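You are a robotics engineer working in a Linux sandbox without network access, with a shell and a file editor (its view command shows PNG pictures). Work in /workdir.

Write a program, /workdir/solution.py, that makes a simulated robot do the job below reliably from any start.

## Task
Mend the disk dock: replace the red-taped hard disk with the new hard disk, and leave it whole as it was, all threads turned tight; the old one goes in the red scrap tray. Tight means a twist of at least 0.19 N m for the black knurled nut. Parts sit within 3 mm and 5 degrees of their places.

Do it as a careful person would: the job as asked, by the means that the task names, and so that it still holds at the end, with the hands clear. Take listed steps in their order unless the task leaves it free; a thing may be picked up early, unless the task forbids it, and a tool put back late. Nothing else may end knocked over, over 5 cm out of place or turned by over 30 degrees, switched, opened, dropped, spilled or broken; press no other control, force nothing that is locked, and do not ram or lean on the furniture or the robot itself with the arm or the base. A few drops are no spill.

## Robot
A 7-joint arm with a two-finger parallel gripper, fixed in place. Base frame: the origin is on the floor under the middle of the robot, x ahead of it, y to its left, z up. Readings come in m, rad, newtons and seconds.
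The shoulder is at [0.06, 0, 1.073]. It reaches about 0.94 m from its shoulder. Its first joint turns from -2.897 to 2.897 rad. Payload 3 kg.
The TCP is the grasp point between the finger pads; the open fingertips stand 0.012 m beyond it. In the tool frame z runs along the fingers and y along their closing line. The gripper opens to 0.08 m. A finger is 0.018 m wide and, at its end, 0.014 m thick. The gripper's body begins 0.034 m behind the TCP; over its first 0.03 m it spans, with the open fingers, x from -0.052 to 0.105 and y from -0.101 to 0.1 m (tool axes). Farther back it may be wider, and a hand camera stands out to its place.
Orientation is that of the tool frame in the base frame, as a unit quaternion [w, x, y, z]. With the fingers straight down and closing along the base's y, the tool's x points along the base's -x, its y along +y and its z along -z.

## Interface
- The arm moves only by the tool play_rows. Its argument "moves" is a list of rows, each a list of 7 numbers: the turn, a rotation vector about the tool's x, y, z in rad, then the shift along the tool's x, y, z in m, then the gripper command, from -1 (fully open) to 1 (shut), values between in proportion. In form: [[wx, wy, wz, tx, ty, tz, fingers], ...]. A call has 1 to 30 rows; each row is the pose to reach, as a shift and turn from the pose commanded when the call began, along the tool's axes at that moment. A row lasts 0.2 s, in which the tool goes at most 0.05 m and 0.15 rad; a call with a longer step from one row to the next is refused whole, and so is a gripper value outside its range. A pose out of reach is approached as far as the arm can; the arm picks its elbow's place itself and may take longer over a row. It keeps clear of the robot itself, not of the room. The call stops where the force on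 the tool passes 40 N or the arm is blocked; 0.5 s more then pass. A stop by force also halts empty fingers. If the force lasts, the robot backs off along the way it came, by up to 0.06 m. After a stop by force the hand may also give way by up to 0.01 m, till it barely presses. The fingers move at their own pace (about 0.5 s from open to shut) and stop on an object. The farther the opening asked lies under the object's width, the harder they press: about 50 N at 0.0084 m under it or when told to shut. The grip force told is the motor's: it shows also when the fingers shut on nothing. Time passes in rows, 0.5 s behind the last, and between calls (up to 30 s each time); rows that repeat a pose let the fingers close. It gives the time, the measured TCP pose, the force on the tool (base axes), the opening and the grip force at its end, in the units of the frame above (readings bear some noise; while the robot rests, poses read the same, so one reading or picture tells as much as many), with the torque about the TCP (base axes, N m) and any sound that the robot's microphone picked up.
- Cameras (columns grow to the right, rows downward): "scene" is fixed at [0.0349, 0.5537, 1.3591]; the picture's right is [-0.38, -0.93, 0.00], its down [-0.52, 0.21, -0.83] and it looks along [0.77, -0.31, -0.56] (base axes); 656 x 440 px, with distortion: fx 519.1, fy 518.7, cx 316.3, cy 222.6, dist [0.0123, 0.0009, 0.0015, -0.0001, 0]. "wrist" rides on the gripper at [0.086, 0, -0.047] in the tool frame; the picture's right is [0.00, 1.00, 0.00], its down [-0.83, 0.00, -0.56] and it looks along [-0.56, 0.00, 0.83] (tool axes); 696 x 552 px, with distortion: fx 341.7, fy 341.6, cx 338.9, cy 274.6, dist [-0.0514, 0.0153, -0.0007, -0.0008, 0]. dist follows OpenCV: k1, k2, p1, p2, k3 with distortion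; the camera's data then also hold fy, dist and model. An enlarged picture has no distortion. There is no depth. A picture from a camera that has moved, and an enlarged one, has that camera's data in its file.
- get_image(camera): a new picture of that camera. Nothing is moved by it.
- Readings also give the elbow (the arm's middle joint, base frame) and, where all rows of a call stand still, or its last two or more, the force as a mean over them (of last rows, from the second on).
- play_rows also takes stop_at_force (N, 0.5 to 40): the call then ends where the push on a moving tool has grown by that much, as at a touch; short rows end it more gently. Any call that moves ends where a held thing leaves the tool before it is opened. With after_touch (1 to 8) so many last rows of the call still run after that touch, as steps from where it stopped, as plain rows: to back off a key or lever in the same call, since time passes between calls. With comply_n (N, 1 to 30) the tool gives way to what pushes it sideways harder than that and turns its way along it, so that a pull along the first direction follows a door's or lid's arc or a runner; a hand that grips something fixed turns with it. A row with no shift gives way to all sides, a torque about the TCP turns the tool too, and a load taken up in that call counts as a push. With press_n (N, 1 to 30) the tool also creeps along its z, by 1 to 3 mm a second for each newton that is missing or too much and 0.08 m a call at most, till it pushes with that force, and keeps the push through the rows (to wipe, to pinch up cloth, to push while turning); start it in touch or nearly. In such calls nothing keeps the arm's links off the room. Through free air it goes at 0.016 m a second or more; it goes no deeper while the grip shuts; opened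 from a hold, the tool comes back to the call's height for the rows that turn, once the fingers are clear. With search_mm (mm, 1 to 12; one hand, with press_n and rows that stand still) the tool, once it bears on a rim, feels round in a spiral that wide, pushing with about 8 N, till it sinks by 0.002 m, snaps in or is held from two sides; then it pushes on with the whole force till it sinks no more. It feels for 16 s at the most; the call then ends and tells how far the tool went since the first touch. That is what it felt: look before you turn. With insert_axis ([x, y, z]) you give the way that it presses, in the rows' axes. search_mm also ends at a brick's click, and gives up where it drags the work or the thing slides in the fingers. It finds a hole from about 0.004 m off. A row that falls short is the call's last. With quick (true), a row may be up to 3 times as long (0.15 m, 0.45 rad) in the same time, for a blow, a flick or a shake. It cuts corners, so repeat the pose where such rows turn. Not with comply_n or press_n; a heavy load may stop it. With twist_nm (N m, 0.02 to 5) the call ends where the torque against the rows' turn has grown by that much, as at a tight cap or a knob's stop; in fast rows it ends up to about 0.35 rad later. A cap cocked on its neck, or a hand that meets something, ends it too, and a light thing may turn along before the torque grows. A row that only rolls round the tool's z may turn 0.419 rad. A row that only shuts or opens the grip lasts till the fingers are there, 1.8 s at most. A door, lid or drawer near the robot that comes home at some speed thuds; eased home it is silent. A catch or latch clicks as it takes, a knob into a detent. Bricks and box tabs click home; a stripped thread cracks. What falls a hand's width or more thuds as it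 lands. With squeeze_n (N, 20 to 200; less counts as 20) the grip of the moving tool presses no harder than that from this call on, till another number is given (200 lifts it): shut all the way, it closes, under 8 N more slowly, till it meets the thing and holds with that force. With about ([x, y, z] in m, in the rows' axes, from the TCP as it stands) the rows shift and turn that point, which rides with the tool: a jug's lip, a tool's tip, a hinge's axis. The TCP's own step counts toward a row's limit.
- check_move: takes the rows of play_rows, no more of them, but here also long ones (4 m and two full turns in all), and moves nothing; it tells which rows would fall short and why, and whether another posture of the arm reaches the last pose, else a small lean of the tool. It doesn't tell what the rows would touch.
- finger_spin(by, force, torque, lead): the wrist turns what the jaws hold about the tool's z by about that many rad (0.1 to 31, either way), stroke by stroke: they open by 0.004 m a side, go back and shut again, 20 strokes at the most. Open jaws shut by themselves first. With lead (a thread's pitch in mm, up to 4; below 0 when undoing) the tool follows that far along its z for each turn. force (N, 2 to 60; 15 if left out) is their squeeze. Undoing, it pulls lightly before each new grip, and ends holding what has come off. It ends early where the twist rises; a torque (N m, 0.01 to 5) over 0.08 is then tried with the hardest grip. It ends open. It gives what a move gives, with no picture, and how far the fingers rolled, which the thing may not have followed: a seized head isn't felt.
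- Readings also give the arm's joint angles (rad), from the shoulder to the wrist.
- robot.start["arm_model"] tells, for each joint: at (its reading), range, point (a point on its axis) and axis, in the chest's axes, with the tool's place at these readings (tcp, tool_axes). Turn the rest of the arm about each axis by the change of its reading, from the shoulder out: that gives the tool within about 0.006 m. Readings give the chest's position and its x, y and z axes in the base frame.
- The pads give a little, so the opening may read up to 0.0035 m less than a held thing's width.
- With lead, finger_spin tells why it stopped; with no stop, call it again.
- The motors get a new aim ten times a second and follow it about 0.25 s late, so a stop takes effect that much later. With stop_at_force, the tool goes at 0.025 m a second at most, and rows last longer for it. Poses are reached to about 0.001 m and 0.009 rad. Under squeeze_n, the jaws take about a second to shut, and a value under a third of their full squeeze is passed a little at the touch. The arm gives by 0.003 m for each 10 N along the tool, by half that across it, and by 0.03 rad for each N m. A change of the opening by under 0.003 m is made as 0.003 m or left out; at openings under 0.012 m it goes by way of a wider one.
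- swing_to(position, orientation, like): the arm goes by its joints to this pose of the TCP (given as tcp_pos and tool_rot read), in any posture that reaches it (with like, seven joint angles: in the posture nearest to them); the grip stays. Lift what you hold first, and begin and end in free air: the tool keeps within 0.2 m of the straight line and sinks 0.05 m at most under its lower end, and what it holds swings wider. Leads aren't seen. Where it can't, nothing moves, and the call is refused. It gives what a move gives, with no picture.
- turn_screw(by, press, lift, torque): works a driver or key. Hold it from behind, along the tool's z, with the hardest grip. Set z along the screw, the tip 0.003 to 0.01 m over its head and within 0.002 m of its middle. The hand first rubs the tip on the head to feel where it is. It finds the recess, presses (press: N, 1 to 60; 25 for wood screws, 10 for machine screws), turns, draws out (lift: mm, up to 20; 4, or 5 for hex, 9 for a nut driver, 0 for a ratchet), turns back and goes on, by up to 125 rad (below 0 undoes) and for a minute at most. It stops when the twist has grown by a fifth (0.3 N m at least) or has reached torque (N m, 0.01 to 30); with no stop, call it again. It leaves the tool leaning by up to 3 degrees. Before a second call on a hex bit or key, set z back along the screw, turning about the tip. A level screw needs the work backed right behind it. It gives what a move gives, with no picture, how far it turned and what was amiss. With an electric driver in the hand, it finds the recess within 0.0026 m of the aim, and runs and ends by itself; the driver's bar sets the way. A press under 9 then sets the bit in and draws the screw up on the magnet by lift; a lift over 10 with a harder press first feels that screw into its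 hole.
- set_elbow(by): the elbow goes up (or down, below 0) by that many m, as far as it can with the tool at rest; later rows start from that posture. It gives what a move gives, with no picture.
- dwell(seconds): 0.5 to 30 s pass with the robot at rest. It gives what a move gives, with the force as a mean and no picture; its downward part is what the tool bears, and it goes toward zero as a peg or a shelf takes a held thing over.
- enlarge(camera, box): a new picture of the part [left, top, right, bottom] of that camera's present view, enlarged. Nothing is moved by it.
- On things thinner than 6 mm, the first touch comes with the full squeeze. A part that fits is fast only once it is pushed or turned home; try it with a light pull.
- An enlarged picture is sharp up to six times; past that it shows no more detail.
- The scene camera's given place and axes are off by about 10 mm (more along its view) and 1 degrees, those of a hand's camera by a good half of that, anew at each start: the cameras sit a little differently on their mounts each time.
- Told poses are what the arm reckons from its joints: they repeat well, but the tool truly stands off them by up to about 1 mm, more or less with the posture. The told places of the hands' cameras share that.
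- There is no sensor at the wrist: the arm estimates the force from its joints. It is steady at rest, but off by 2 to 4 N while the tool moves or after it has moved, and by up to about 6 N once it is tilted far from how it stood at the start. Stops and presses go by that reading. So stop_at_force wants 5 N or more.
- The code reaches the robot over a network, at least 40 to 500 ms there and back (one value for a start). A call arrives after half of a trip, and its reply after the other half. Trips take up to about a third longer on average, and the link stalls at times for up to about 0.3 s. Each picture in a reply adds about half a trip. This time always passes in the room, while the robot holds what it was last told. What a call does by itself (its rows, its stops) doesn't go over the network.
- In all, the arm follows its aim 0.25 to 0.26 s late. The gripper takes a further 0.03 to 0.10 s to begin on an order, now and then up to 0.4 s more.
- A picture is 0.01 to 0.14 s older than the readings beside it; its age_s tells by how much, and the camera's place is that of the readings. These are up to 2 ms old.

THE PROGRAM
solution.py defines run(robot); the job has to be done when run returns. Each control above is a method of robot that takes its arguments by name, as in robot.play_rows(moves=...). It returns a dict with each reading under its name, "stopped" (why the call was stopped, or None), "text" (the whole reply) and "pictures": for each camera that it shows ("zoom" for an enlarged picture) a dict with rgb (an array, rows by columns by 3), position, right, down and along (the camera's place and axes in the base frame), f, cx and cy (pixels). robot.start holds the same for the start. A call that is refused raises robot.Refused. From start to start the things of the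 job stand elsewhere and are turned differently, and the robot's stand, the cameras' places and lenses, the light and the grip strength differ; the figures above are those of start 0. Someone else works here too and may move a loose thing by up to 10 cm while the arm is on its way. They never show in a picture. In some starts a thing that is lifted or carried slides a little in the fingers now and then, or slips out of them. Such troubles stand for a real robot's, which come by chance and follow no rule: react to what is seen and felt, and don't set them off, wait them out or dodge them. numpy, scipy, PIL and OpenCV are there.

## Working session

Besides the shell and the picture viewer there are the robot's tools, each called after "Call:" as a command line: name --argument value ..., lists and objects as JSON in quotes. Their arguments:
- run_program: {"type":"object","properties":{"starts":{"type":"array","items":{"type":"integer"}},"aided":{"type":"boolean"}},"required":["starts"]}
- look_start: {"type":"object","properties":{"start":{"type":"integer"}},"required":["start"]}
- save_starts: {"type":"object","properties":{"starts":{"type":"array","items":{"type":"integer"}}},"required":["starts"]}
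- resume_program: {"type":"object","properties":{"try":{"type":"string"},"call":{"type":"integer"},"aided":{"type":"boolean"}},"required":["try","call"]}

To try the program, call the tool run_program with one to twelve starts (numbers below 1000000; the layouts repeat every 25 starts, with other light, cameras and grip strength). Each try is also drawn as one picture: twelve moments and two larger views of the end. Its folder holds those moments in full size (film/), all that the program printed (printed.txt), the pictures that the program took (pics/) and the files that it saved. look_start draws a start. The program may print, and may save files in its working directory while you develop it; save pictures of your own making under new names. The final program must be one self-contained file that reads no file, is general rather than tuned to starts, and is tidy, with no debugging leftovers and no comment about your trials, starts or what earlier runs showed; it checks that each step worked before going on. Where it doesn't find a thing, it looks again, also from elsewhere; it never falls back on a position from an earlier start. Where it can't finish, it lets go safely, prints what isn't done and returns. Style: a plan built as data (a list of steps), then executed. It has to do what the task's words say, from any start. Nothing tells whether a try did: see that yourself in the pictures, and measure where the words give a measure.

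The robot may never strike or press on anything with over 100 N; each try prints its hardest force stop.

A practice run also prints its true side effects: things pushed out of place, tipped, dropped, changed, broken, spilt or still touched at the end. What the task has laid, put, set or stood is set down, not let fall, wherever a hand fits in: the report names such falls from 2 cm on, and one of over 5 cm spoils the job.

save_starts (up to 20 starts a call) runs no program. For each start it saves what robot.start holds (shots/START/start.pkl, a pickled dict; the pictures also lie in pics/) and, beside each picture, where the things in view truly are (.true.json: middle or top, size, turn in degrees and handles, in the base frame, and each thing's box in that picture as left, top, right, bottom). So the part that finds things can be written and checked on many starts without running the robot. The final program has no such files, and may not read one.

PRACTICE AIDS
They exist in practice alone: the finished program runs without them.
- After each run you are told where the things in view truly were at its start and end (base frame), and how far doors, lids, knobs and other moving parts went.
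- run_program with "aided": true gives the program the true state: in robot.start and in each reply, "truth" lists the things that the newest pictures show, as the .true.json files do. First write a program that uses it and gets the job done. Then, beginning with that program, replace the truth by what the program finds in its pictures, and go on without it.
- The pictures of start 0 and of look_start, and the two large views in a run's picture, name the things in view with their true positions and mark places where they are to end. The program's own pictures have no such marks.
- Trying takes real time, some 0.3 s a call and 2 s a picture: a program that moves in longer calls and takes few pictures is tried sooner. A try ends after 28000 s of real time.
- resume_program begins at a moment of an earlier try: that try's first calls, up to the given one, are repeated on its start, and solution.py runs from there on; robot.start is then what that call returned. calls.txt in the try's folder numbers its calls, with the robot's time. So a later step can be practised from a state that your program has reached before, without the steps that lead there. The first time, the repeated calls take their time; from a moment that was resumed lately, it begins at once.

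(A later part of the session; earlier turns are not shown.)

```bash
cd /workdir && cat dev/p1_geometry.py dev/p2_vision.py
```

```text
"""Mend the disk dock: swap the red-taped hard disk for the new one and close the dock again.

Things are found by their colour and then measured by fitting the edges of their known shapes to
pictures of the hand camera, whose mount is calibrated on the dock first. The job itself is the
list PLAN at the end of this file.
"""
import contextlib
from collections import namedtuple

import cv2
import numpy as np
from scipy import linalg, ndimage
from scipy.spatial.transform import Rotation

# ---------------------------------------------------------------------------------------------
# Poses (4 x 4 matrices)
# ---------------------------------------------------------------------------------------------


def shift(x=0.0, y=0.0, z=0.0):
    pose = np.eye(4)
    pose[:3, 3] = x, y, z
    return pose


def turn(x=0.0, y=0.0, z=0.0):
    pose = np.eye(4)
    pose[:3, :3] = cv2.Rodrigues(np.array([x, y, z], float))[0]
    return pose


def nudge(six):
    """The pose of a shift (first three numbers) and a rotation vector (last three)."""
    return shift(*six[:3]) @ turn(*six[3:])


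def upright(x, y, z, yaw):
    return shift(x, y, z) @ turn(z=yaw)


def inverse(pose):
    back = np.eye(4)
    back[:3, :3] = pose[:3, :3].T
    back[:3, 3] = -pose[:3, :3].T @ pose[:3, 3]
    return back


def apply(pose, points):
    return np.asarray(points, float) @ pose[:3, :3].T + pose[:3, 3]


def rotvec(pose):
    return Rotation.from_matrix(pose[:3, :3]).as_rotvec()


def yaw_of(pose):
    return np.arctan2(pose[1, 0], pose[0, 0])


def tilt_of(pose):
    return np.arccos(np.clip(pose[2, 2], -1, 1))


def wrap(angle):
    return (angle + np.pi) % (2 * np.pi) - np.pi


def apart(a, b):
    """Distance and angle between two poses."""
    return np.linalg.norm(a[:3, 3] - b[:3, 3]), np.linalg.norm(rotvec(inverse(a) @ b))


def unit(vectors):
    return vectors / np.maximum(np.linalg.norm(vectors, axis=-1, keepdims=True), 1e-12)


def grid(xs, ys, zs):
    return np.stack(np.meshgrid(xs, ys, zs, indexing="ij"), -1).reshape(-1, 3)


# ---------------------------------------------------------------------------------------------
# Shapes: lists of solids that tell their visible edges, what they hide and how far away they are
# ---------------------------------------------------------------------------------------------


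class Box:
    def __init__(self, low, high, fillet=0.0):
        low, high = np.array(low, float), np.array(high, float)
        self.middle, self.half = (low + high) / 2, np.abs(high - low) / 2
        self.fillet = fillet
        self.corners = self.skin(0.06)

    def edges(self, eye, spacing):
        """Yields the points along each edge that faces the eye, and the edge's direction."""
        core, axes, seen_from = self.half - self.fillet, np.eye(3), eye - self.middle
        for along, a, b in ((0, 1, 2), (1, 2, 0), (2, 0, 1)):
            count = int(np.clip(2 * core[along] / spacing, 3, 40))
            run = np.outer((np.arange(count) + 1) / (count + 1) * 2 - 1, axes[along] * core[along])
            for side_a, side_b in ((1, 1), (1, -1), (-1, 1), (-1, -1)):
                faces = int(side_a * seen_from[a] > self.half[a]) + int(side_b * seen_from[b] > self.half[b])
                if faces == 0:
                    continue
                corner = side_a * core[a] * axes[a] + side_b * core[b] * axes[b]
                out = unit(side_a * axes[a] + side_b * axes[b])
                if faces == 1:
                    grazing = unit(np.cross(axes[along], corner - seen_from))
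                    out = grazing * np.sign(grazing @ out)
                yield self.middle + corner + self.fillet * out + run, np.tile(axes[along], (count, 1))

    def hides(self, eye, points, grow):
        rays = points - eye
        rays = np.where(np.abs(rays) < 1e-9, 1e-9, rays)
        half = self.half + grow - 0.3 * self.fillet
        one, two = (self.middle - half - eye) / rays, (self.middle + half - eye) / rays
        enter, leave = np.minimum(one, two).max(1), np.maximum(one, two).min(1)
        return (enter < leave) & (enter < 1) & (leave > 0)

    def distance(self, points):
        over = np.abs(points - self.middle) - self.half
        return np.linalg.norm(np.maximum(over, 0), axis=1) + np.minimum(over.max(1), 0)

    def skin(self, spacing):
        """Points all over the surface."""
        points = grid(*(np.linspace(-h, h, int(np.ceil(2 * h / spacing)) + 1) for h in self.half))
        return self.middle + points[(np.abs(points) > self.half - 1e-9).any(1)]


def ring(x, y, z, radius, spacing):
    """Points on a level circle, with their outward and their tangent directions."""
    angles = np.linspace(0, 2 * np.pi, int(np.clip(2 * np.pi * radius / spacing, 16, 48)), endpoint=False)
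    out = np.column_stack([np.cos(angles), np.sin(angles), np.zeros_like(angles)])
    return np.array([x, y, z]) + radius * out, out, np.cross([0, 0, 1], out)


class Rod(Box):
    """An upright cylinder."""

    def __init__(self, x, radius, foot, top):
        super().__init__((x - radius, -radius, foot), (x + radius, radius, top))
        self.corners = np.vstack([ring(x, 0, z, radius, 1)[0] for z in (foot, top)])

    def edges(self, eye, spacing):
        radius, seen_from = self.half[0], eye - self.middle
        for end in (-1, 1):
            points, out, along = ring(*self.middle[:2], self.middle[2] + end * self.half[2], radius, spacing)
            seen = (out @ seen_from > radius) | (end * seen_from[2] > self.half[2])
            yield points[seen], along[seen]
        away = np.hypot(*seen_from[:2])
        if away > 1.2 * radius:
            count = int(np.clip(2 * self.half[2] / spacing, 3, 20))
            run = np.outer((np.arange(count) + 1) / (count + 1) * 2 - 1, [0, 0, self.half[2]])
            for side in (-1, 1):
                angle = np.arctan2(seen_from[1], seen_from[0]) + side * np.arccos(radius / away)
                flank = self.middle + radius * np.array([np.cos(angle), np.sin(angle), 0])
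                yield flank + run, np.tile([0.0, 0.0, 1.0], (count, 1))

    def hides(self, eye, points, grow):
        start, rays = eye - self.middle, points - eye
        rise = np.where(np.abs(rays[:, 2]) < 1e-9, 1e-9, rays[:, 2])
        one, two = (-self.half[2] - grow - start[2]) / rise, (self.half[2] + grow - start[2]) / rise
        enter, leave = np.maximum(np.minimum(one, two), 0), np.minimum(np.maximum(one, two), 1)
        nearest = np.clip(-(rays[:, :2] @ start[:2]) / ((rays[:, :2] ** 2).sum(1) + 1e-12), enter, leave)
        miss = np.linalg.norm(start[:2] + nearest[:, None] * rays[:, :2], axis=1)
        return (enter < leave) & (miss < self.half[0] + grow)


class Hole(Box):
    """An upright round hole: only its two rims count."""

    def __init__(self, x, radius, foot, top):
        super().__init__((x - radius, -radius, foot), (x + radius, radius, top))

    def edges(self, eye, spacing):
        end = np.sign(eye[2] - self.middle[2])
        points, _, along = ring(*self.middle[:2], self.middle[2] + end * self.half[2], self.half[0], spacing)
        yield points, along

    def hides(self, eye, points, grow):
        return np.zeros(len(points), bool)


Thing = namedtuple("Thing", "shape pose")

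# The nut, the bar and a disk have their origin in their middle; a disk's green board faces its +x.
# The dock, the holder and the tray have theirs on the bench; the dock's x runs along the bar.
NUT_HALF = np.array([0.0122, 0.0122, 0.009])
BAR_HALF = np.array([0.11, 0.014, 0.006])
DISK_HALF = np.array([0.0075, 0.035, 0.05])
SLOTS = (-0.066, -0.028, 0.028, 0.066)
PINS = (-0.1, 0.1)
SLOT_MOUTH, POST_TOP, PIN_TOP, STUD_TOP = 0.0545, 0.1146, 0.123, 0.1346
DISK_SEAT, BAR_SEAT, NUT_SEAT = 0.0642, 0.1206, 0.1356
HOLDER_SEAT, TRAY_FLOOR = 0.0562, 0.004


def disk_at(x, z):
    return Box((x, 0, z) - DISK_HALF, (x, 0, z) + DISK_HALF, fillet=0.001)


def bar_at(z):
    holes = [Hole(x, 0.0036, z - BAR_HALF[2], z + BAR_HALF[2]) for x in (0.0, *PINS)]
    return [Box((0, 0, z) - BAR_HALF, (0, 0, z) + BAR_HALF, fillet=0.0005)] + holes


def nut_at(z):
    return Rod(0, NUT_HALF[0], z - NUT_HALF[2], z + NUT_HALF[2])


NUT, BAR, DISK = [nut_at(0)], bar_at(0), [disk_at(0, 0)]
DOCK = ([Box((-0.11, -0.046, 0), (0.11, 0.046, SLOT_MOUTH)), Rod(0, 0.003, POST_TOP, STUD_TOP - 0.001)]
        + [Rod(x, 0.0046, SLOT_MOUTH, POST_TOP) for x in (0.0, *PINS)]
        + [Rod(x, 0.003, POST_TOP, PIN_TOP) for x in PINS])
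WHOLE_DOCK = DOCK + [disk_at(x, DISK_SEAT) for x in SLOTS] + bar_at(BAR_SEAT) + [nut_at(NUT_SEAT)]
HOLDER = [Box((-0.0317, -0.0478, 0), (0.0317, 0.0478, 0.0035)),
          Box((-0.0127, -0.0402, 0.0035), (0.0127, 0.0402, 0.0333))]
FULL_HOLDER = HOLDER + [disk_at(0, HOLDER_SEAT)]
TRAY = [Box((-0.0625, -0.075, 0), (0.0625, 0.075, 0.03))]
HAND = [Box((-0.022, -0.103, -0.05), (0.022, 0.103, -0.034)), Box((-0.033, -0.103, -0.13), (0.033, 0.103, -0.05)),
        Box((0.06, -0.022, -0.085), (0.11, 0.022, -0.034)), Box((-0.055, -0.025, -0.1), (-0.03, 0.025, -0.055)),
        Box((-0.07, -0.07, -0.26), (0.07, 0.07, -0.125))]


def fingers(gap):
    """Both fingers in the tool's frame: the tips, and in steps their flaring roots."""
    steps = ((0.009, 0.0, 0.014, -0.007, 0.012), (0.0095, 0.007, 0.018, -0.013, -0.007),
             (0.010, 0.009, 0.024, -0.022, -0.013), (0.011, 0.012, 0.030, -0.04, -0.022))
    return [Box((-x, side * (gap / 2 + inner), back), (x, side * (gap / 2 + outer), front))
            for side in (-1, 1) for x, inner, outer, back, front in steps]


def skin(shape, spacing=0.01):
    return np.vstack([solid.skin(spacing) for solid in shape])


def clearance(points, things):
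    """The least distance from these points to these things."""
    return min((solid.distance(apply(inverse(pose), points)).min() for shape, pose in things for solid in shape),
               default=1.0)


# ---------------------------------------------------------------------------------------------
# Pictures, and fitting shapes to them
# ---------------------------------------------------------------------------------------------

# hue, its tolerance (degrees), least and most saturation
COLOURS = {"blue": (219, 14, 0.33, 1.0), "mat": (180, 22, 0.2, 1.0), "red": (2, 12, 0.55, 1.0),
           "pink": (341, 22, 0.16, 0.53)}


class View:
    """One picture, with the camera's told pose and the correction of its mount."""

    def __init__(self, picture, mount=np.eye(4), in_front=()):
        self.rgb = np.ascontiguousarray(picture["rgb"], dtype=np.uint8)
        self.smooth = cv2.GaussianBlur(self.rgb.astype(np.float32), (0, 0), 0.7)
        self.told = shift(*picture["position"])
        axes = np.column_stack([picture["right"], picture["down"], picture["along"]])
        self.told[:3, :3] = Rotation.from_matrix(axes).as_matrix()
        self.focal = np.array([picture["f"], picture.get("fy", picture["f"])])
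        self.centre = np.array([picture["cx"], picture["cy"]])
        self.dist = np.array(picture.get("dist", np.zeros(5)), float)
        self.mount, self.in_front = mount, list(in_front)

    @property
    def camera(self):
        return self.told @ self.mount

    def lens(self, points):
        """Pixels of points that are given in the camera's frame."""
        k1, k2, p1, p2, k3 = self.dist
        x, y = np.clip(points[:, :2] / np.maximum(points[:, 2:], 1e-4), -3, 3).T
        r2 = x * x + y * y
        gain = 1 + r2 * (k1 + r2 * (k2 + r2 * k3))
        bent = np.column_stack([x * gain + 2 * p1 * x * y + p2 * (r2 + 2 * x * x),
                                y * gain + 2 * p2 * x * y + p1 * (r2 + 2 * y * y)])
        return bent * self.focal + self.centre

    def project(self, points):
        return self.lens(apply(inverse(self.camera), points))

    def on_level(self, pixels, z):
        """Where the rays of these pixels meet the height z."""
        matrix = np.array([[self.focal[0], 0, self.centre[0]], [0, self.focal[1], self.centre[1]], [0, 0, 1]])
        flat = cv2.undistortPoints(np.asarray(pixels, float).reshape(-1, 1, 2), matrix, self.dist)[:, 0]
        rays = np.column_stack([flat, np.ones(len(flat))]) @ self.camera[:3, :3].T
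        eye = self.camera[:3, 3]
        return eye + rays * ((z - eye[2]) / np.minimum(rays[:, 2], -1e-3))[:, None]

    def framed(self, pixels, margin=3):
        return ((pixels > margin) & (pixels < np.array(self.rgb.shape[1::-1]) - 1 - margin)).all(1)

    def sees(self, points, things=(), grow=0.001):
        """Which points lie in the picture, hidden neither by the hand nor by these things."""
        seen = self.framed(self.project(points))
        for shape, pose in self.in_front + list(things):
            back = inverse(pose)
            eye, local = apply(back, self.camera[:3, 3]), apply(back, points)
            for solid in shape:
                seen &= ~solid.hides(eye, local, grow)
        return seen

    def coloured(self, name):
        """The mask of the pixels that have this colour."""
        hue, tolerance, least, most = COLOURS[name]
        h, s, v = cv2.split(cv2.cvtColor(self.smooth / 255, cv2.COLOR_RGB2HSV))
        return (np.abs((h - hue + 180) % 360 - 180) < tolerance) & (s > least) & (s <= most) & (v > 0.12)

    def read(self, image, points):
        """The values of an image of this view's size at these points."""
        pixels = np.clip(np.rint(self.project(points)), 0, np.array(image.shape[1::-1]) - 1).astype(int)
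        return image[pixels[:, 1], pixels[:, 0]]

    def silhouette(self, shape, pose):
        """One polygon for each solid of the shape."""
        local = [apply(inverse(self.camera) @ pose, solid.corners) for solid in shape]
        ahead = [points[points[:, 2] > 0.01] for points in local]
        return [cv2.convexHull(self.lens(points).astype(np.float32))[:, 0] for points in ahead if len(points) > 2]

    def covered(self, things):
        """The mask of the pixels that the hand or these things cover."""
        mask = np.zeros(self.rgb.shape[:2], np.uint8)
        for thing in self.in_front + list(things):
            for polygon in self.silhouette(*thing):
                cv2.fillConvexPoly(mask, np.rint(polygon).astype(np.int32), 1)
        return cv2.dilate(mask, np.ones((7, 7))) > 0

    def outline(self, shape, pose, others=()):
        """Visible edge points of a shape (in its own frame), their pixels and normals in the picture."""
        eye = apply(inverse(pose), self.camera[:3, 3])
        spacing = 7 * np.linalg.norm(eye - shape[0].middle) / self.focal[0]
        points, along = (np.vstack(part) for part in
                         zip(*(edge for solid in shape for edge in solid.edges(eye, spacing))))
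        seen = self.sees(apply(pose, points), others)
        for solid in shape:
            seen &= ~solid.hides(eye, points, -0.0002)
        points, along = points[seen], along[seen]
        pixels = self.project(apply(pose, points))
        tangent = unit(self.project(apply(pose, points + 1e-4 * along)) - pixels)
        return points, pixels, tangent[:, ::-1] * (1, -1)

    def edge_offsets(self, pixels, normals, reach):
        """How far along each normal the likeliest edge lies, and how distinct it is (0 to 1)."""
        steps = np.arange(-np.ceil(reach) - 1, np.ceil(reach) + 1.1, 0.5)
        profile = 0
        for aside in (-1.5, 0, 1.5):
            at = (pixels + aside * normals[:, ::-1] * (1, -1))[:, None] + steps[:, None] * normals[:, None]
            profile = profile + cv2.remap(self.smooth, at.astype(np.float32), None, cv2.INTER_CUBIC,
                                          borderMode=cv2.BORDER_REPLICATE) / 3
        slope, steps = np.linalg.norm(profile[:, 2:] - profile[:, :-2], axis=2), steps[2:-2]
        before, here, after = slope[:, :-2], slope[:, 1:-1], slope[:, 2:]
        merit = np.sqrt(here) * ((here >= before) & (here > after)) * np.exp(-(steps / reach) ** 2)
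        best = np.arange(len(pixels)), merit.argmax(1)
        bend = np.minimum(before[best] - 2 * here[best] + after[best], -1e-6)
        offsets = steps[best[1]] + 0.25 * np.clip((before[best] - after[best]) / bend, -1, 1)
        return offsets, np.clip((here[best] - 2.5) / 8, 0, 1) * (merit[best] > 0)

    def match(self, shape, pose, reach, others=()):
        """Pairs the edge points of a shape with edges in the picture."""
        points, pixels, normals = self.outline(shape, pose, others)
        if len(points) == 0:
            return Match(self, points, normals, *np.zeros((3, 0)))
        offsets, weights = self.edge_offsets(pixels, normals, reach)
        tolerances = 1 + 0.0004 * self.focal[0] / apply(inverse(self.camera) @ pose, points)[:, 2]
        return Match(self, points, normals, (pixels * normals).sum(1) + offsets, weights, tolerances)


class Match(namedtuple("Match", "view points normals targets weights tolerances")):
    def misses(self, camera, pose):
        pixels = self.view.lens(apply(inverse(camera) @ pose, self.points))
        return (pixels * self.normals).sum(1) - self.targets


def robust_steps(misses, matches, values, spread, scale):
    """Gauss-Newton steps that discount outliers; spread is how far each value may stray from zero.

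    Also gives the share of the edges that agree with the result, in the direction where it is least.
    """
    prior = np.diag(spread ** -2.0)
    weights = np.concatenate([match.weights for match in matches])
    tolerances = np.concatenate([match.tolerances for match in matches])
    for _ in range(4):
        now = misses(values)
        slopes = np.column_stack([(misses(values + 1e-6 * step) - now) / 1e-6 for step in np.eye(len(values))])
        trusted = slopes.T * (weights / (1 + (now / scale) ** 2) ** 2)
        values = values - np.linalg.solve(trusted @ slopes + prior, trusted @ now + prior @ values)
    agreeing = (np.abs(misses(values)) < tolerances) & (weights > 0.05)
    shares = linalg.eigvalsh((slopes.T * agreeing) @ slopes + prior, slopes.T @ slopes + prior)
    return values, min(shares[0], agreeing.sum() / max(len(agreeing), 30))


def resting(pose):
    """The spread for a thing that can only slide and turn on a level top."""
    vertical = np.arange(3) == np.abs(pose[2, :3]).argmax()
    return np.concatenate([np.where(vertical, 1e-6, 0.02), np.where(vertical, 0.3, 1e-6)])


FREE = np.array([0.02, 0.02, 0.01, 0.02, 0.02, 0.1])
WIDE, NARROW = (16, 12, 8, 5, 3, 2, 2), (6, 4, 3, 2, 2)      # how far edges are sought, in pixels
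GOOD_FIT, SURE_FIT = 0.5, 0.75


def fit(views, shape, guess, spread, reaches=WIDE, others=()):
    """The pose near the guess at which the shape's edges fit the pictures, and how well they do."""
    values, quality = np.zeros(6), 0.0
    for reach in reaches:
        matches = [view.match(shape, guess @ nudge(values), reach, others) for view in views]

        def misses(trial):
            return np.concatenate([match.misses(match.view.camera, guess @ nudge(trial)) for match in matches])

        values, quality = robust_steps(misses, matches, values, spread, reach / 2)
    return guess @ nudge(values), quality


def best_fit(views, shape, guesses, spread, others=()):
    """The best fit from any of the guesses; a middling one is shaken, in case it has caught the wrong edges."""
    best, best_quality = None, 0.0
    for guess in guesses:
        pose, quality = fit(views, shape, guess, spread, WIDE, others)
        if best is None or quality > best_quality + 0.1:
            best, best_quality, start = pose, quality, guess
    for shake in [way * 0.007 * axis for axis in np.eye(3)[spread[:3] > 0.001][::-1] for way in (1, -1)]:
        if best is not None and best_quality < SURE_FIT:
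            pose, quality = fit(views, shape, start @ shift(*shake), spread, WIDE, others)
            if quality > best_quality:
                best, best_quality = pose, quality
    return best, best_quality


def fit_mount(views, shape, poses):
    """The correction of the camera's mount, and the true pose of a thing that each view has at its own."""
    spread = np.array([0.006, 0.006, 0.01, 0.012, 0.012, 0.012, 0.05, 0.05, 0.02, 1e-6, 1e-6, 0.3])
    values, quality = np.zeros(12), 0.0
    start = upright(*poses[0][:3, 3], yaw_of(poses[0]))
    for reach, scale in ((2, 30), (5, 3), (3, 1.5), (2, 1), (2, 1)):
        matches = [view.match(shape, pose, reach) for view, pose in zip(views, poses)]

        def misses(trial):
            mount, pose = nudge(trial[:6]), start @ nudge(trial[6:])
            return np.concatenate([match.misses(match.view.told @ mount, pose) for match in matches])

        values, quality = robust_steps(misses, matches, values, spread, scale)
        poses = [start @ nudge(values[6:])] * len(views)
        for view in views:
            view.mount = nudge(values[:6])
    return nudge(values[:6]), poses[0], quality
```

```bash
cd /workdir && cat dev/p3_find.py dev/p4_arm.py
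```

```text
def blobs(mask):
    """Yields the masks of the largest patches of a mask; patches that nearly touch count as one."""
    mask = cv2.morphologyEx(mask.astype(np.uint8), cv2.MORPH_OPEN, np.ones((3, 3)))
    _, labels, stats, _ = cv2.connectedComponentsWithStats(cv2.dilate(mask, np.ones((5, 5))))
    for label in 1 + np.argsort(-stats[1:, cv2.CC_STAT_AREA])[:12]:
        yield (labels == label) & (mask > 0)


def gathered(view, votes, shape, pose):
    """The votes inside a shape's silhouette, and its area; there is a vote for every second row and column."""
    stencil = np.zeros(votes.shape, np.uint8)
    for polygon in view.silhouette(shape, pose):
        cv2.fillConvexPoly(stencil, np.rint(4 * polygon).astype(np.int32), 1, shift=3)
    area = 4.0 * cv2.countNonZero(stencil)
    return cv2.mean(votes, stencil)[0] * area, area


def slide_onto(view, votes, shape, pose, steps):
    """Slides and turns a shape on its level, as long as its silhouette gathers more votes."""
    most, span = gathered(view, votes, shape, pose)[0], np.linalg.norm(shape[0].half)
    level_axes = [axis for axis in pose[:3, :3].T if abs(axis[2]) < 0.5]
    for step in steps:
        for _ in range(12):
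            about = shift(*pose[:3, 3])
            moves = [about @ turn(z=way * step / span) @ inverse(about) for way in (-1, 1)]
            moves += [shift(*way * step * axis) for axis in level_axes for way in (-1, 1)]
            sums = [gathered(view, votes, shape, move @ pose)[0] for move in moves]
            if max(sums) <= most:
                break
            most, move = max(sums), moves[np.argmax(sums)]
            pose, level_axes = move @ pose, [move[:3, :3] @ axis for axis in level_axes]
    return most, pose


def candidates(view, mask, unknown, shape, rests):
    """Poses at which the shape would explain a patch of the mask, the best first.

    rests are poses that the shape may have when it is at x = y = 0; unknown pixels have no say.
    """
    votes = np.where(mask, 1, np.where(unknown, 0, -1))[::2, ::2].astype(np.float32)
    found = []
    for blob in blobs(mask):
        pixel, size, rough = np.argwhere(blob).mean(0)[::-1], blob.sum(), []
        for rest in rests:
            x, y, _ = view.on_level([pixel], apply(rest, shape[0].middle)[2])[0]
            area = gathered(view, votes, shape, shift(x, y) @ rest)[1]
            if np.hypot(x, y) < 1.15 and 0.15 * area < size < 2.5 * area:
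                rough.append(slide_onto(view, votes, shape, shift(x, y) @ rest, (0.016, 0.008)))
        for _, pose in sorted(rough, key=lambda pair: -pair[0])[:2]:
            most, pose = slide_onto(view, votes, shape, pose, (0.004, 0.002, 0.004, 0.001))
            found.append((most / max(gathered(view, votes, shape, pose)[1], size), pose))
    return [pose for score, pose in sorted(found, key=lambda pair: -pair[0]) if score > 0.15]


def turned_rests(z, lying=np.eye(4)):
    return [upright(0, 0, z, yaw) @ lying for yaw in np.linspace(0, np.pi, 6, endpoint=False)]


def facing_like(pose, model):
    """The pose or its half turn about its own z, whichever is closer to the model."""
    return pose if pose[:3, 0] @ model[:3, 0] >= 0 else pose @ turn(z=np.pi)


def board_side(views, disk, things):
    """+1 or -1: on which x face of a disk the views show the green board; 0 if they don't tell."""
    green = {}
    for side in (1, -1):
        points = apply(disk, grid([side * 0.008], np.linspace(-0.026, 0.026, 14), (-0.0075, -0.012, -0.02)))
        r, g, b = np.vstack([view.read(view.smooth, points[view.sees(points, things, 0)]) for view in views]).T
        if len(g) >= 12:
            green[side] = np.mean(g - np.maximum(r, b) > 0.13 * g + 1)
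    sure = [side for side in green if green[side] > 0.3 + green.get(-side, 0)]
    bare = [side for side in green if green[side] < 0.05]
    return sure[0] if sure else -bare[0] if len(bare) == len(green) == 1 else 0


def lettered_side(views, dock):
    """+1 or -1: on which y face of the dock the views show its lettering; 0 if they don't tell."""
    contrast = {1: 0.15, -1: 0.15}
    for side in contrast:
        face = apply(dock, grid(np.linspace(-0.08, 0.08, 80), [side * 0.0465], np.linspace(0.012, 0.048, 18)))
        for view in views:
            seen = face[view.sees(face, [Thing(WHOLE_DOCK, dock)], 0)]
            if 2 * len(seen) > len(face) and side * unit(view.camera[:3, 3] - face.mean(0)) @ dock[:3, 1] > 0.15:
                light = np.log(view.read(view.smooth, seen).mean(1) + 8)
                contrast[side] = max(contrast[side], np.percentile(light, 97) - np.median(light))
    return int(np.sign(contrast[1] - contrast[-1])) if abs(contrast[1] - contrast[-1]) > 0.25 else 0


def taped_slots(views, dock):
    """The slots whose disks are red on top."""
    def redness(x):
        top = apply(dock, grid([x - 0.003, x + 0.003], np.linspace(-0.03, 0.03, 13), [DISK_SEAT + DISK_HALF[2]]))
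        return np.concatenate([view.read(view.coloured("red"), top[view.sees(top, [Thing(WHOLE_DOCK, dock)], 0)])
                               for view in views]).mean()

    return [x for x in SLOTS if redness(x) > 0.4]


class MatMap:
    """A map from above of where the pictures show bare mat."""

    CELL, CELLS = 0.005, 241

    def __init__(self, views, things, middle):
        self.origin = middle[:2] - self.CELL * (self.CELLS // 2)
        steps = self.CELL * np.arange(self.CELLS)
        self.points = grid(self.origin[0] + steps, self.origin[1] + steps, [middle[2]])
        bare, seen = np.zeros((2, len(self.points)), bool)
        for view in views:
            in_sight = view.framed(view.project(self.points)) & ~view.read(view.covered(things), self.points)
            seen |= in_sight
            bare |= in_sight & view.read(view.coloured("mat"), self.points)
        self.bare = ndimage.binary_closing(ndimage.binary_opening(self.square(bare), iterations=2))
        labels, _ = ndimage.label(self.bare | (self.distance_to(things) < 0.02))
        self.bare &= labels == labels[self.CELLS // 2, self.CELLS // 2]
        whole = np.zeros(self.bare.shape, np.uint8)
        if self.bare.any():
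            cv2.fillConvexPoly(whole, cv2.convexHull(np.argwhere(self.bare)[:, ::-1].astype(np.int32)), 1)
        self.whole = whole > 0
        taken = ndimage.binary_erosion(self.whole, iterations=3) & self.square(seen) & ~self.bare
        self.strange = ndimage.binary_opening(taken & (self.distance_to(things) > 0.02), iterations=2)
        self.from_strange = self.distance_from(self.strange) - self.distance_from(~self.strange)

    def square(self, values):
        return values.reshape(self.CELLS, self.CELLS)

    def distance_to(self, things):
        """For each cell, how far away the nearest of these things stands."""
        under = np.zeros((self.CELLS, self.CELLS), np.uint8)
        for shape, pose in things:
            corners = apply(pose, np.vstack([solid.corners for solid in shape]))
            cells = np.rint((corners[:, :2] - self.origin) / self.CELL).astype(np.int32)
            cv2.fillConvexPoly(under, cv2.convexHull(cells[:, ::-1].copy()), 1)
        return self.distance_from(under > 0)

    def distance_from(self, cells):
        return ndimage.distance_transform_edt(~cells) * self.CELL if cells.any() else np.ones(cells.shape)

    def read(self, values, points):
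        cells = np.clip(np.rint((points[..., :2] - self.origin) / self.CELL), 0, self.CELLS - 1).astype(int)
        return values[cells[..., 0], cells[..., 1]]


# ---------------------------------------------------------------------------------------------
# The arm
# ---------------------------------------------------------------------------------------------

SHOULDER = np.array([0.06, 0.0, 1.073])
STRETCH = 0.71                      # the most that is asked of the arm, from shoulder to wrist
WRIST_BACK, WRIST_ASIDE = 0.207, 0.088
ROLL_MIDDLE, ROLL_PLAY = -0.785, 2.55
CAMERA = shift(0.086, 0, -0.047) @ turn(y=-0.5966) @ turn(z=np.pi / 2)
DOWN = turn(x=np.pi)
FULLY_OPEN = 0.08


class Trouble(Exception):
    """A step did not work."""


def pointing_down(position, heading, lean=0.0):
    """A tool pose with the camera's side towards the heading; the fingers lean away from that side."""
    return upright(*position, heading) @ DOWN @ turn(y=-lean)


def aimed_at(point, heading, distance, lean=0.0, aside=0.0):
    """Such a tool pose, placed so that the camera has the point before it."""
    tool = pointing_down(point, heading, lean)
    return shift(*(point - apply(tool @ CAMERA, (aside, 0, distance)))) @ tool


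def raised(pose, by):
    return shift(z=by) @ pose


def bearing(position):
    return np.arctan2(position[1] - SHOULDER[1], position[0] - SHOULDER[0])


def posture(tool):
    """How far the arm is stretched at this tool pose, and its last joint's angle from mid-range."""
    local = apply(inverse(tool), SHOULDER) + (0, 0, WRIST_BACK)
    stretch = np.hypot(np.hypot(local[0], local[1]) - WRIST_ASIDE, local[2])
    return stretch, wrap(-np.arctan2(local[1], local[0]) - ROLL_MIDDLE)


def reachable(tool):
    stretch, roll = posture(tool)
    return stretch <= STRETCH and abs(roll) <= ROLL_PLAY


def drawn_in(tool):
    """The pose, brought towards the shoulder as far as the arm's length demands."""
    inward = unit((SHOULDER - tool[:3, 3]) * (1, 1, 0))
    for _ in range(200):
        if posture(tool)[0] <= STRETCH:
            break
        tool = shift(*0.003 * inward) @ tool
    return tool


def swing_and_heading(tool):
    """An orientation as a swing of the fingers from straight down and a heading."""
    axis = np.cross((0, 0, -1), tool[:3, 2])
    swing = unit(axis) * np.arctan2(np.linalg.norm(axis), -tool[2, 2])
    return swing, yaw_of(turn(*-swing) @ tool)


class Arm:
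    """Moves the tool between poses, all in the frame in which the hand camera's place is told."""

    def __init__(self, robot):
        self.robot = robot
        self.mount, self.offset = np.eye(4), np.zeros(3)
        self.opening, self.held_width = FULLY_OPEN, None
        self.reading = self.tool = None
        self.sounds = ""
        self.note(robot.start)
        self.view(robot.start["pictures"]["wrist"])

    @property
    def gap(self):
        return self.reading["finger_gap"]

    @property
    def force(self):
        return np.array(self.reading.get("mean force", self.reading["ft_force"]), float)

    def note(self, reading):
        """Takes in the reply of a move; tells why it stopped, if it did."""
        self.reading = reading
        self.sounds += str(reading.get("heard", ""))
        w, x, y, z = reading["tool_rot"]
        self.tool = shift(*(reading["tcp_pos"] + self.offset))
        self.tool[:3, :3] = Rotation.from_quat([x, y, z, w]).as_matrix()
        return reading["stopped"] or ""

    def view(self, picture):
        view = View(picture, self.mount)
        self.tool = view.told @ inverse(CAMERA)
        self.offset = self.tool[:3, 3] - self.reading["tcp_pos"]
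        view.in_front = [Thing(fingers(self.gap), self.tool)]
        return view

    def look(self):
        return self.view(self.robot.get_image(camera="wrist")["pictures"]["wrist"])

    def has_lost_hold(self):
        return self.held_width is not None and self.gap < self.held_width - 0.005

    def play(self, poses, **options):
        steps = [inverse(self.tool) @ pose for pose in poses]
        rows = [[*map(float, rotvec(step)), *map(float, step[:3, 3]), float(1 - 2 * self.opening / FULLY_OPEN)]
                for step in steps]
        stopped = self.note(self.robot.play_rows(moves=rows, **options))
        if self.has_lost_hold():
            raise Trouble("it slipped out of the fingers")
        return stopped

    def path(self, target, pace):
        """Poses on the straight way to the target, turning the way round that the last joint allows."""
        (swing, heading), (end_swing, end_heading) = swing_and_heading(self.tool), swing_and_heading(target)
        here, there = self.tool[:3, 3], target[:3, 3]
        roll = self.reading["joint angles"][6] - ROLL_MIDDLE
        expected = wrap(bearing(there) - bearing(here)) - (posture(target)[1] - roll)
        spin = expected + wrap(end_heading - heading - expected)
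        turning = abs(spin) + np.linalg.norm(end_swing - swing)
        count = int(max(np.linalg.norm(there - here) / pace, turning / 0.14)) + 1
        return [shift(*(here + share * (there - here))) @ turn(*(swing + share * (end_swing - swing)))
                @ turn(z=heading + share * spin) @ DOWN for share in np.arange(1, count + 1) / count]

    def swing(self, target):
        """Goes by the joints to a pose high in the air, into the posture with the elbow up."""
        x, y, z, w = map(float, Rotation.from_matrix(target[:3, :3]).as_quat())
        like = [float(bearing(target[:3, 3])), 0.2, 0.0, 1.8, 0.0, 1.1, float(posture(target)[1] + ROLL_MIDDLE)]
        position = [*map(float, target[:3, 3] - self.offset)]
        with contextlib.suppress(self.robot.Refused):
            self.note(self.robot.swing_to(position=position, orientation=[w, x, y, z], like=like))

    def move(self, target, pace=0.035):
        """Goes straight through free air, and makes sure that it has arrived."""
        for _ in range(5):
            poses = self.path(target, pace)
            stopped = self.play(poses[:20])
            if stopped:
                raise Trouble(f"the arm was {stopped}")
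            distance, angle = apart(self.tool, target)
            if len(poses) <= 20 and distance < 0.004 and angle < 0.03:
                return
            if apart(self.tool, poses[:20][-1])[0] > 0.01:
                self.note(self.robot.set_elbow(by=0.15))
        raise Trouble("the arm does not reach where it should")

    def feel(self, target, force, pace=0.005):
        """Goes straight till the target or a touch; tells how far short it has stayed."""
        poses = self.path(target, max(pace, apart(self.tool, target)[0] / 25))
        self.play(poses, stop_at_force=force)
        return apart(self.tool, target)[0]

    def open(self, gap):
        self.opening, self.held_width = gap, None
        self.play([self.tool] * 2)

    def shut(self, squeeze=200):
        self.opening = 0.0
        self.play([self.tool] * 3, squeeze_n=squeeze)
```

```bash
cd /workdir && cat dev/p5_job.py
```

```text
# ---------------------------------------------------------------------------------------------
# The bench: what stands where, and how the hand gets to it
# ---------------------------------------------------------------------------------------------

BENCH_GUESS = 0.74                  # only to begin the search; the calibration measures the height
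TRAVEL_HEIGHT = 0.165               # over the bench, clear of all that stands on the mat
PARTS = {"nut": NUT, "bar": BAR, "old disk": DISK, "new disk": DISK}
NUT_GRIP = shift(z=0.005) @ DOWN
BAR_GRIPS = [turn(z=yaw) @ shift(z=0.008) @ DOWN for yaw in (0, np.pi)]
EDGE_GRIPS = [turn(z=yaw) @ shift(z=0.043) @ DOWN for yaw in (0, np.pi)]
# The fingers take the faces off the middle, where they pass the stud; they lean to reach farther.
FACE_GRIPS = [turn(z=yaw) @ shift(way * min(0.022 + 0.012 * lean, 0.028), 0, 0.04) @ DOWN @ turn(y=-way * lean)
              for lean in np.arange(0, 0.95, 0.05) for way in (1, -1) for yaw in (-np.pi / 2, np.pi / 2)]
# roll from mid-range, lean, distance, and how far aside the camera stands
CALIBRATION_VIEWS = ((0.8, 0.0, 0.24, 0.08), (0.8, 0.3, 0.2, 0.0), (0.8, 0.0, 0.24, -0.08), (2.1, 0.0, 0.2, 0.0),
                     (0.8, -0.3, 0.2, 0.0), (-1.8, 0.0, 0.2, 0.0), (-0.6, 0.0, 0.2, 0.0))


class Bench:
    def __init__(self, robot):
        self.robot, self.arm = robot, Arm(robot)
        self.level = BENCH_GUESS
        self.poses = {}                                 # of the things that stand by themselves
        self.where = {"nut": "dock", "bar": "dock", "old disk": "dock", "new disk": "holder"}
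        self.slot = self.mat = None
        self.held = self.in_hand = None                 # the part in the hand, its pose in the tool's frame
        self.disk_home = self.nut_tight = False

    # What is known

    def seat(self, part):
        """A part's place in the dock."""
        x, z = {"nut": (0, NUT_SEAT), "bar": (0, BAR_SEAT)}.get(part, (self.slot, DISK_SEAT))
        return self.poses["dock"] @ shift(x, 0, z)

    def pose(self, name):
        where = self.where.get(name)
        if where == "dock":
            return self.seat(name)
        if where == "holder":
            return raised(self.poses["holder"], HOLDER_SEAT)
        return self.arm.tool @ self.in_hand if where == "hand" else self.poses[name]

    def shape(self, name, without=None):
        """A thing's shape, with the parts that sit in it now."""
        if name == "dock":
            docked = {part for part in PARTS if self.where[part] == "dock" and part != without}
            filled = [x for x in SLOTS if x != self.slot or docked & {"old disk", "new disk"}]
            return (DOCK + [disk_at(x, DISK_SEAT) for x in filled]
                    + bar_at(BAR_SEAT) * ("bar" in docked) + [nut_at(NUT_SEAT)] * ("nut" in docked))
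        if name == "holder":
            return FULL_HOLDER if self.where["new disk"] == "holder" else HOLDER
        return TRAY if name == "tray" else PARTS[name]

    def things(self, *but):
        return [Thing(self.shape(name), pose) for name, pose in self.poses.items() if name not in but]

    def hand_points(self, gap, loaded=True):
        points = skin(HAND + fingers(gap))
        return np.vstack([points, apply(self.in_hand, skin(PARTS[self.held]))]) if self.held and loaded else points

    def room(self, points, *but):
        """How far these points are from the things on the mat; unknown ones may lean back, like the leaflet."""
        from_strange = self.mat.read(self.mat.from_strange, points) + 0.3 * (points[:, 2] - self.level)
        return min(clearance(points, self.things(*but)), from_strange.min())

    # Getting about

    def aloft(self, tool):
        """The pose, raised till the hand and its load are over everything."""
        lowest = apply(tool, self.hand_points(self.arm.gap))[:, 2].min()
        return raised(tool, max(0.0, self.level + TRAVEL_HEIGHT - lowest))

    def rise(self):
        top = drawn_in(self.aloft(self.arm.tool))
        if top[2, 3] > self.arm.tool[2, 3] + 0.002:
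            self.arm.move(top)

    def travel(self, target):
        """Goes up, across and down to the target."""
        offset = target[:2, 3] - self.arm.tool[:2, 3]
        if np.linalg.norm(offset) > 0.006 or apart(self.arm.tool, target)[1] > 0.06:
            self.rise()
            over = self.aloft(target)
            sag = max(self.aloft(pose)[2, 3] - pose[2, 3] for pose in self.arm.path(over, 0.03))
            if sag > 0.006:
                self.arm.move(drawn_in(raised(self.arm.tool, sag)))
                over = raised(over, sag)
            if apart(over, target)[0] > 0.002:
                self.arm.move(drawn_in(over))
        self.arm.move(target)

    def look(self):
        view = self.arm.look()
        if self.held:
            self.measure_hold(view)
            view.in_front.append(Thing(PARTS[self.held], self.pose(self.held)))
        return view

    def look_at(self, point, heading, distance, lean=0.0, aside=0.0):
        """Takes a picture of a point, from the side to which the heading points."""
        self.travel(drawn_in(self.aloft(aimed_at(point, heading, distance, lean, aside))))
        return self.look()

    def overview(self, point, swing=0.0, distance=0.45):
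        return self.look_at(np.array([*point[:2], self.level]), bearing(point) + np.pi + swing, distance, -0.2)

    # Finding things

    def refit(self, name, views, guess, reaches=WIDE):
        return fit(views, self.shape(name), guess, resting(guess), reaches, self.things(name))

    def guesses(self, name, view):
        """Rough poses of a thing, from the patches of its colour."""
        unknown = view.covered(self.things(name))
        if name == "dock" and self.where["bar"] == "dock":
            mask, shape, rests = view.coloured("blue"), bar_at(BAR_SEAT), turned_rests(self.level)
        elif name == "bar":
            mask, shape, rests = view.coloured("blue"), BAR, turned_rests(self.level + BAR_HALF[2])
        elif name == "holder":
            mask, shape, rests = view.coloured("pink"), HOLDER, turned_rests(self.level)
            unknown |= ~view.coloured("mat")
        elif name == "tray":
            mask, shape, rests = ndimage.binary_fill_holes(view.coloured("red")), TRAY, turned_rests(self.level)
        else:
            pixels = np.argwhere(np.ones_like(unknown))[:, ::-1]
            on_mat = self.mat.read(self.mat.whole, view.on_level(pixels, self.level)).reshape(unknown.shape)
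            mask, shape = on_mat & ~view.coloured("mat") & ~unknown, self.shape(name)
            unknown |= ~on_mat
            rests = {"dock": turned_rests(self.level), "nut": [shift(z=self.level + NUT_HALF[2])]}.get(
                name, turned_rests(self.level + DISK_HALF[0], turn(y=np.pi / 2)))
        return candidates(view, mask, unknown, shape, rests)[:6]

    def spot(self, name, view):
        """Looks for a thing in one view, first where it was; tells whether it is there."""
        known = self.poses.get(name)
        fits = [self.refit(name, [view], known, NARROW)] if known is not None else []
        if not fits or fits[0][1] < SURE_FIT:
            fits += [self.refit(name, [view], guess) for guess in self.guesses(name, view)]
        pose, quality = max(fits, key=lambda pair: pair[1], default=(None, 0.0))
        if quality >= GOOD_FIT:
            self.poses[name] = pose if known is None else facing_like(pose, known)
        return quality >= GOOD_FIT

    def search(self, name):
        """Looks for a thing from several sides."""
        around = self.poses.get(name, self.poses["dock"])[:3, 3]
        for swing, aside in ((0, 0), (0.9, 0), (-0.9, 0), (0, 0.3), (0, -0.3), (2.2, 0)):
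            if self.spot(name, self.overview(apply(turn(z=aside), around), swing, 0.4)):
                return
        raise Trouble(f"the {name} is not to be seen")

    def approach(self, name, hover):
        """Brings the tool to hover(), a pose near the named thing, and follows if the thing was moved."""
        for _ in range(6):
            target = hover()
            self.travel(drawn_in(target))
            view = self.look()
            if not self.spot(name, view):
                self.search(name)
            elif apart(hover(), target)[0] < 0.005 and apart(hover(), target)[1] < 0.05:
                return view
        raise Trouble(f"the {name} cannot be measured")

    def line_up(self, name, goal, tip=(0, 0, 0)):
        """Corrects the tool's pose to goal() by sight, till the point tip of the tool's frame is right."""
        for attempt in range(6):
            before = self.poses[name]
            if not self.spot(name, self.look()) or apart(before, self.poses[name])[0] > 0.004:
                raise Trouble(f"the {name} is no longer where it was")
            miss = np.linalg.norm((apply(goal(), tip) - apply(self.arm.tool, tip))[:2])
            if miss < 0.0003 + 0.0001 * attempt and apart(goal(), self.arm.tool)[1] < 0.005 + 0.002 * attempt:
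                return
            self.arm.move(goal())

    def measure_hold(self, view):
        """Finds how the held part lies in the fingers: it may have slid or turned between the pads."""
        across = np.abs(self.in_hand[1, :3]) > 0.7
        spread = np.concatenate([np.where(across, 0.0003, 0.005), np.where(across, 0.1, 0.004)])
        slides = grid((0, -0.005, 0.005), (0, 0.003, 0.006, 0.009, -0.003), (0, -0.1, 0.1, -0.2, 0.2))
        if self.held == "nut":
            spread, slides = np.array([0.0003, 0.0003, 0.005, 0.004, 0.004, 1e-6]), slides[:25:5]
        slides = [(0, 0, 0)] + sorted(slides, key=lambda slide: np.abs(slide) @ (1, 1, 0.04))
        best, best_quality = None, 0.0
        for index, (x, z, tip) in enumerate(slides):
            guess = self.arm.tool @ shift(x, 0, z) @ turn(y=tip) @ self.in_hand
            pose, quality = fit([view], PARTS[self.held], guess, spread, WIDE if index else NARROW, self.things())
            if quality > best_quality + 0.05:
                best, best_quality = pose, quality
            if best_quality > 0.7 - 0.01 * index:
                break
        if best_quality >= 0.3:
            self.in_hand = inverse(self.arm.tool) @ best

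    def is_seated(self, part):
        """Looks from two sides whether a part sits right in its place in the dock."""
        seat = self.seat(part)
        front = min((yaw_of(seat) + quarter for quarter in (-np.pi / 2, np.pi / 2)),
                    key=lambda heading: abs(posture(pointing_down(seat[:3, 3], heading))[1]))
        views = [self.look_at(apply(seat, (0, 0, 0.0)), front + swing, 0.2, 0.3) for swing in (0.5, -0.5)]
        if not any(self.spot("dock", view) for view in views):
            self.search("dock")
        others = self.things("dock") + [Thing(self.shape("dock", without=part), self.poses["dock"])]
        pose, quality = fit(views, PARTS[part], self.seat(part), FREE / 4, NARROW, others)
        return quality >= GOOD_FIT and apart(pose, self.seat(part))[0] < 0.0015

    # Taking and leaving

    def best_grip(self, part, grips):
        """Of these tool poses in the part's frame, the one that turns the wrist least."""
        return min(grips, key=lambda grip: abs(posture(self.pose(part) @ grip)[1]))

    def lower(self, target, force=8, slack=0.002):
        """Goes on to a target nearby, gently; tells whether it got there. A first touch may be the arm's own."""
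        return self.arm.feel(target, force) < slack or self.arm.feel(target, force) < slack

    def reach_for(self, part, grip, opening, clear):
        """Brings the open fingers round a part, from the height clear over it; grip() is their pose on it."""
        host = self.where[part] if self.where[part] in ("dock", "holder") else part
        self.rise()
        self.arm.open(opening)
        self.approach(host, lambda: self.aloft(raised(self.pose(part) @ grip(), clear)))
        chosen = grip()
        self.travel(raised(self.pose(part) @ chosen, clear))
        self.line_up(host, lambda: raised(self.pose(part) @ chosen, clear))
        if not self.lower(self.pose(part) @ chosen):
            raise Trouble(f"something is in the fingers' way to the {part}")

    def hold(self, part, pose, width):
        """Notes that the fingers have shut on a part at this pose."""
        if abs(self.arm.gap - width) > 0.004:
            raise Trouble(f"the fingers have missed the {part}")
        self.held, self.where[part], self.in_hand = part, "hand", inverse(self.arm.tool) @ pose
        self.in_hand[1, 3] = 0.0
        self.arm.held_width = self.arm.gap
        self.poses.pop(part, None)

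    def take(self, part, grip, width, clear):
        self.reach_for(part, grip, min(width + 0.016, FULLY_OPEN), clear)
        self.arm.shut()
        self.hold(part, self.pose(part), width)

    def let_go(self, where, widen=0.012):
        part, pose = self.held, self.pose(self.held)
        self.held, self.where[part] = None, where
        if where == "mat":
            self.poses[part] = upright(*pose[:2, 3], self.level + PARTS[part][0].half[2], yaw_of(pose))
        self.arm.open(min(self.arm.gap + widen, FULLY_OPEN))

    def map_mat(self):
        """Looks over the mat, brings the places of the things up to date, and maps the free room."""
        dock = self.poses["dock"][:3, 3]
        views = [self.overview(apply(turn(z=-0.12 * swing), dock), swing, 0.42) for swing in (0.9, -0.9)]
        for name in dict.fromkeys(["dock", "tray", "holder", *self.poses]):
            if not any(self.spot(name, view) for view in views):
                self.search(name)
        self.mat = MatMap(views, self.things(), self.poses["dock"][:3, 3])

    def free_place(self, part, grip, width, keep=()):
        """The pose on bare mat with most room for a part and for the hand that sets it down."""
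        mat, half = self.mat, PARTS[part][0].half
        tall = [Thing(self.shape(name), self.poses[name]) for name in ("dock", "holder")]
        from_tall = np.minimum(mat.distance_to(tall), mat.from_strange)
        from_any = np.minimum(from_tall, mat.distance_to(self.things() + list(keep)))
        from_edge = np.minimum(from_any, mat.distance_from(~mat.bare))
        needs = [(from_edge, skin(PARTS[part][:1], 0.03)), (from_tall, apply(grip, skin(HAND[:4], 0.03))),
                 (from_any, apply(grip, skin(fingers(width + 0.016), 0.03)))]
        places = mat.square(np.arange(len(mat.points)))[::2, ::2][from_edge[::2, ::2] > half[1]]
        places = mat.points[places] + (0, 0, half[2])
        dock = self.poses["dock"][:3, 3]
        places = places[mat.read(mat.from_strange, (places + dock) / 2) > 0.03]
        handy = (0.1 * np.minimum(mat.read(mat.distance_from(~mat.whole), places), 0.12)
                 - 0.04 * np.linalg.norm(places - dock, axis=1))
        options = []
        for yaw in np.linspace(0, 2 * np.pi, 36, endpoint=False):
            rooms = [mat.read(room, places[:, None, :2] + np.unique(apply(turn(z=yaw), points)[:, :2], axis=0)).min(1)
                     for room, points in needs]
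            least = np.minimum.reduce(rooms)
            merit = np.minimum(least, 0.03) + 0.15 * np.minimum(rooms[0], 0.06) + handy
            for index in np.argsort(-merit)[:int((least > 0.005).sum())]:
                pose = upright(*places[index], yaw)
                stretch, roll = posture(pose @ grip)
                if stretch < STRETCH - 0.03 and abs(roll) < ROLL_PLAY - 0.4:
                    options.append((merit[index] - 0.002 * abs(roll - 0.4), pose))
                    break
        if not options:
            raise Trouble(f"there is no room on the mat for the {part}")
        return max(options, key=lambda pair: pair[0])[1]

    def set_down(self, place):
        """Sets the held part down on the mat and makes sure that it lies there."""
        part = self.held
        self.travel(raised(place @ inverse(self.in_hand), 0.03))
        self.look()
        self.arm.move(raised(place @ inverse(self.in_hand), 0.012))
        if not self.lower(raised(place @ inverse(self.in_hand), -0.001), 6, 0.005):
            raise Trouble(f"something is under the {part}")
        self.let_go("mat")
        self.arm.move(raised(self.arm.tool, 0.08))
        if not self.spot(part, self.look()):
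            self.search(part)
```

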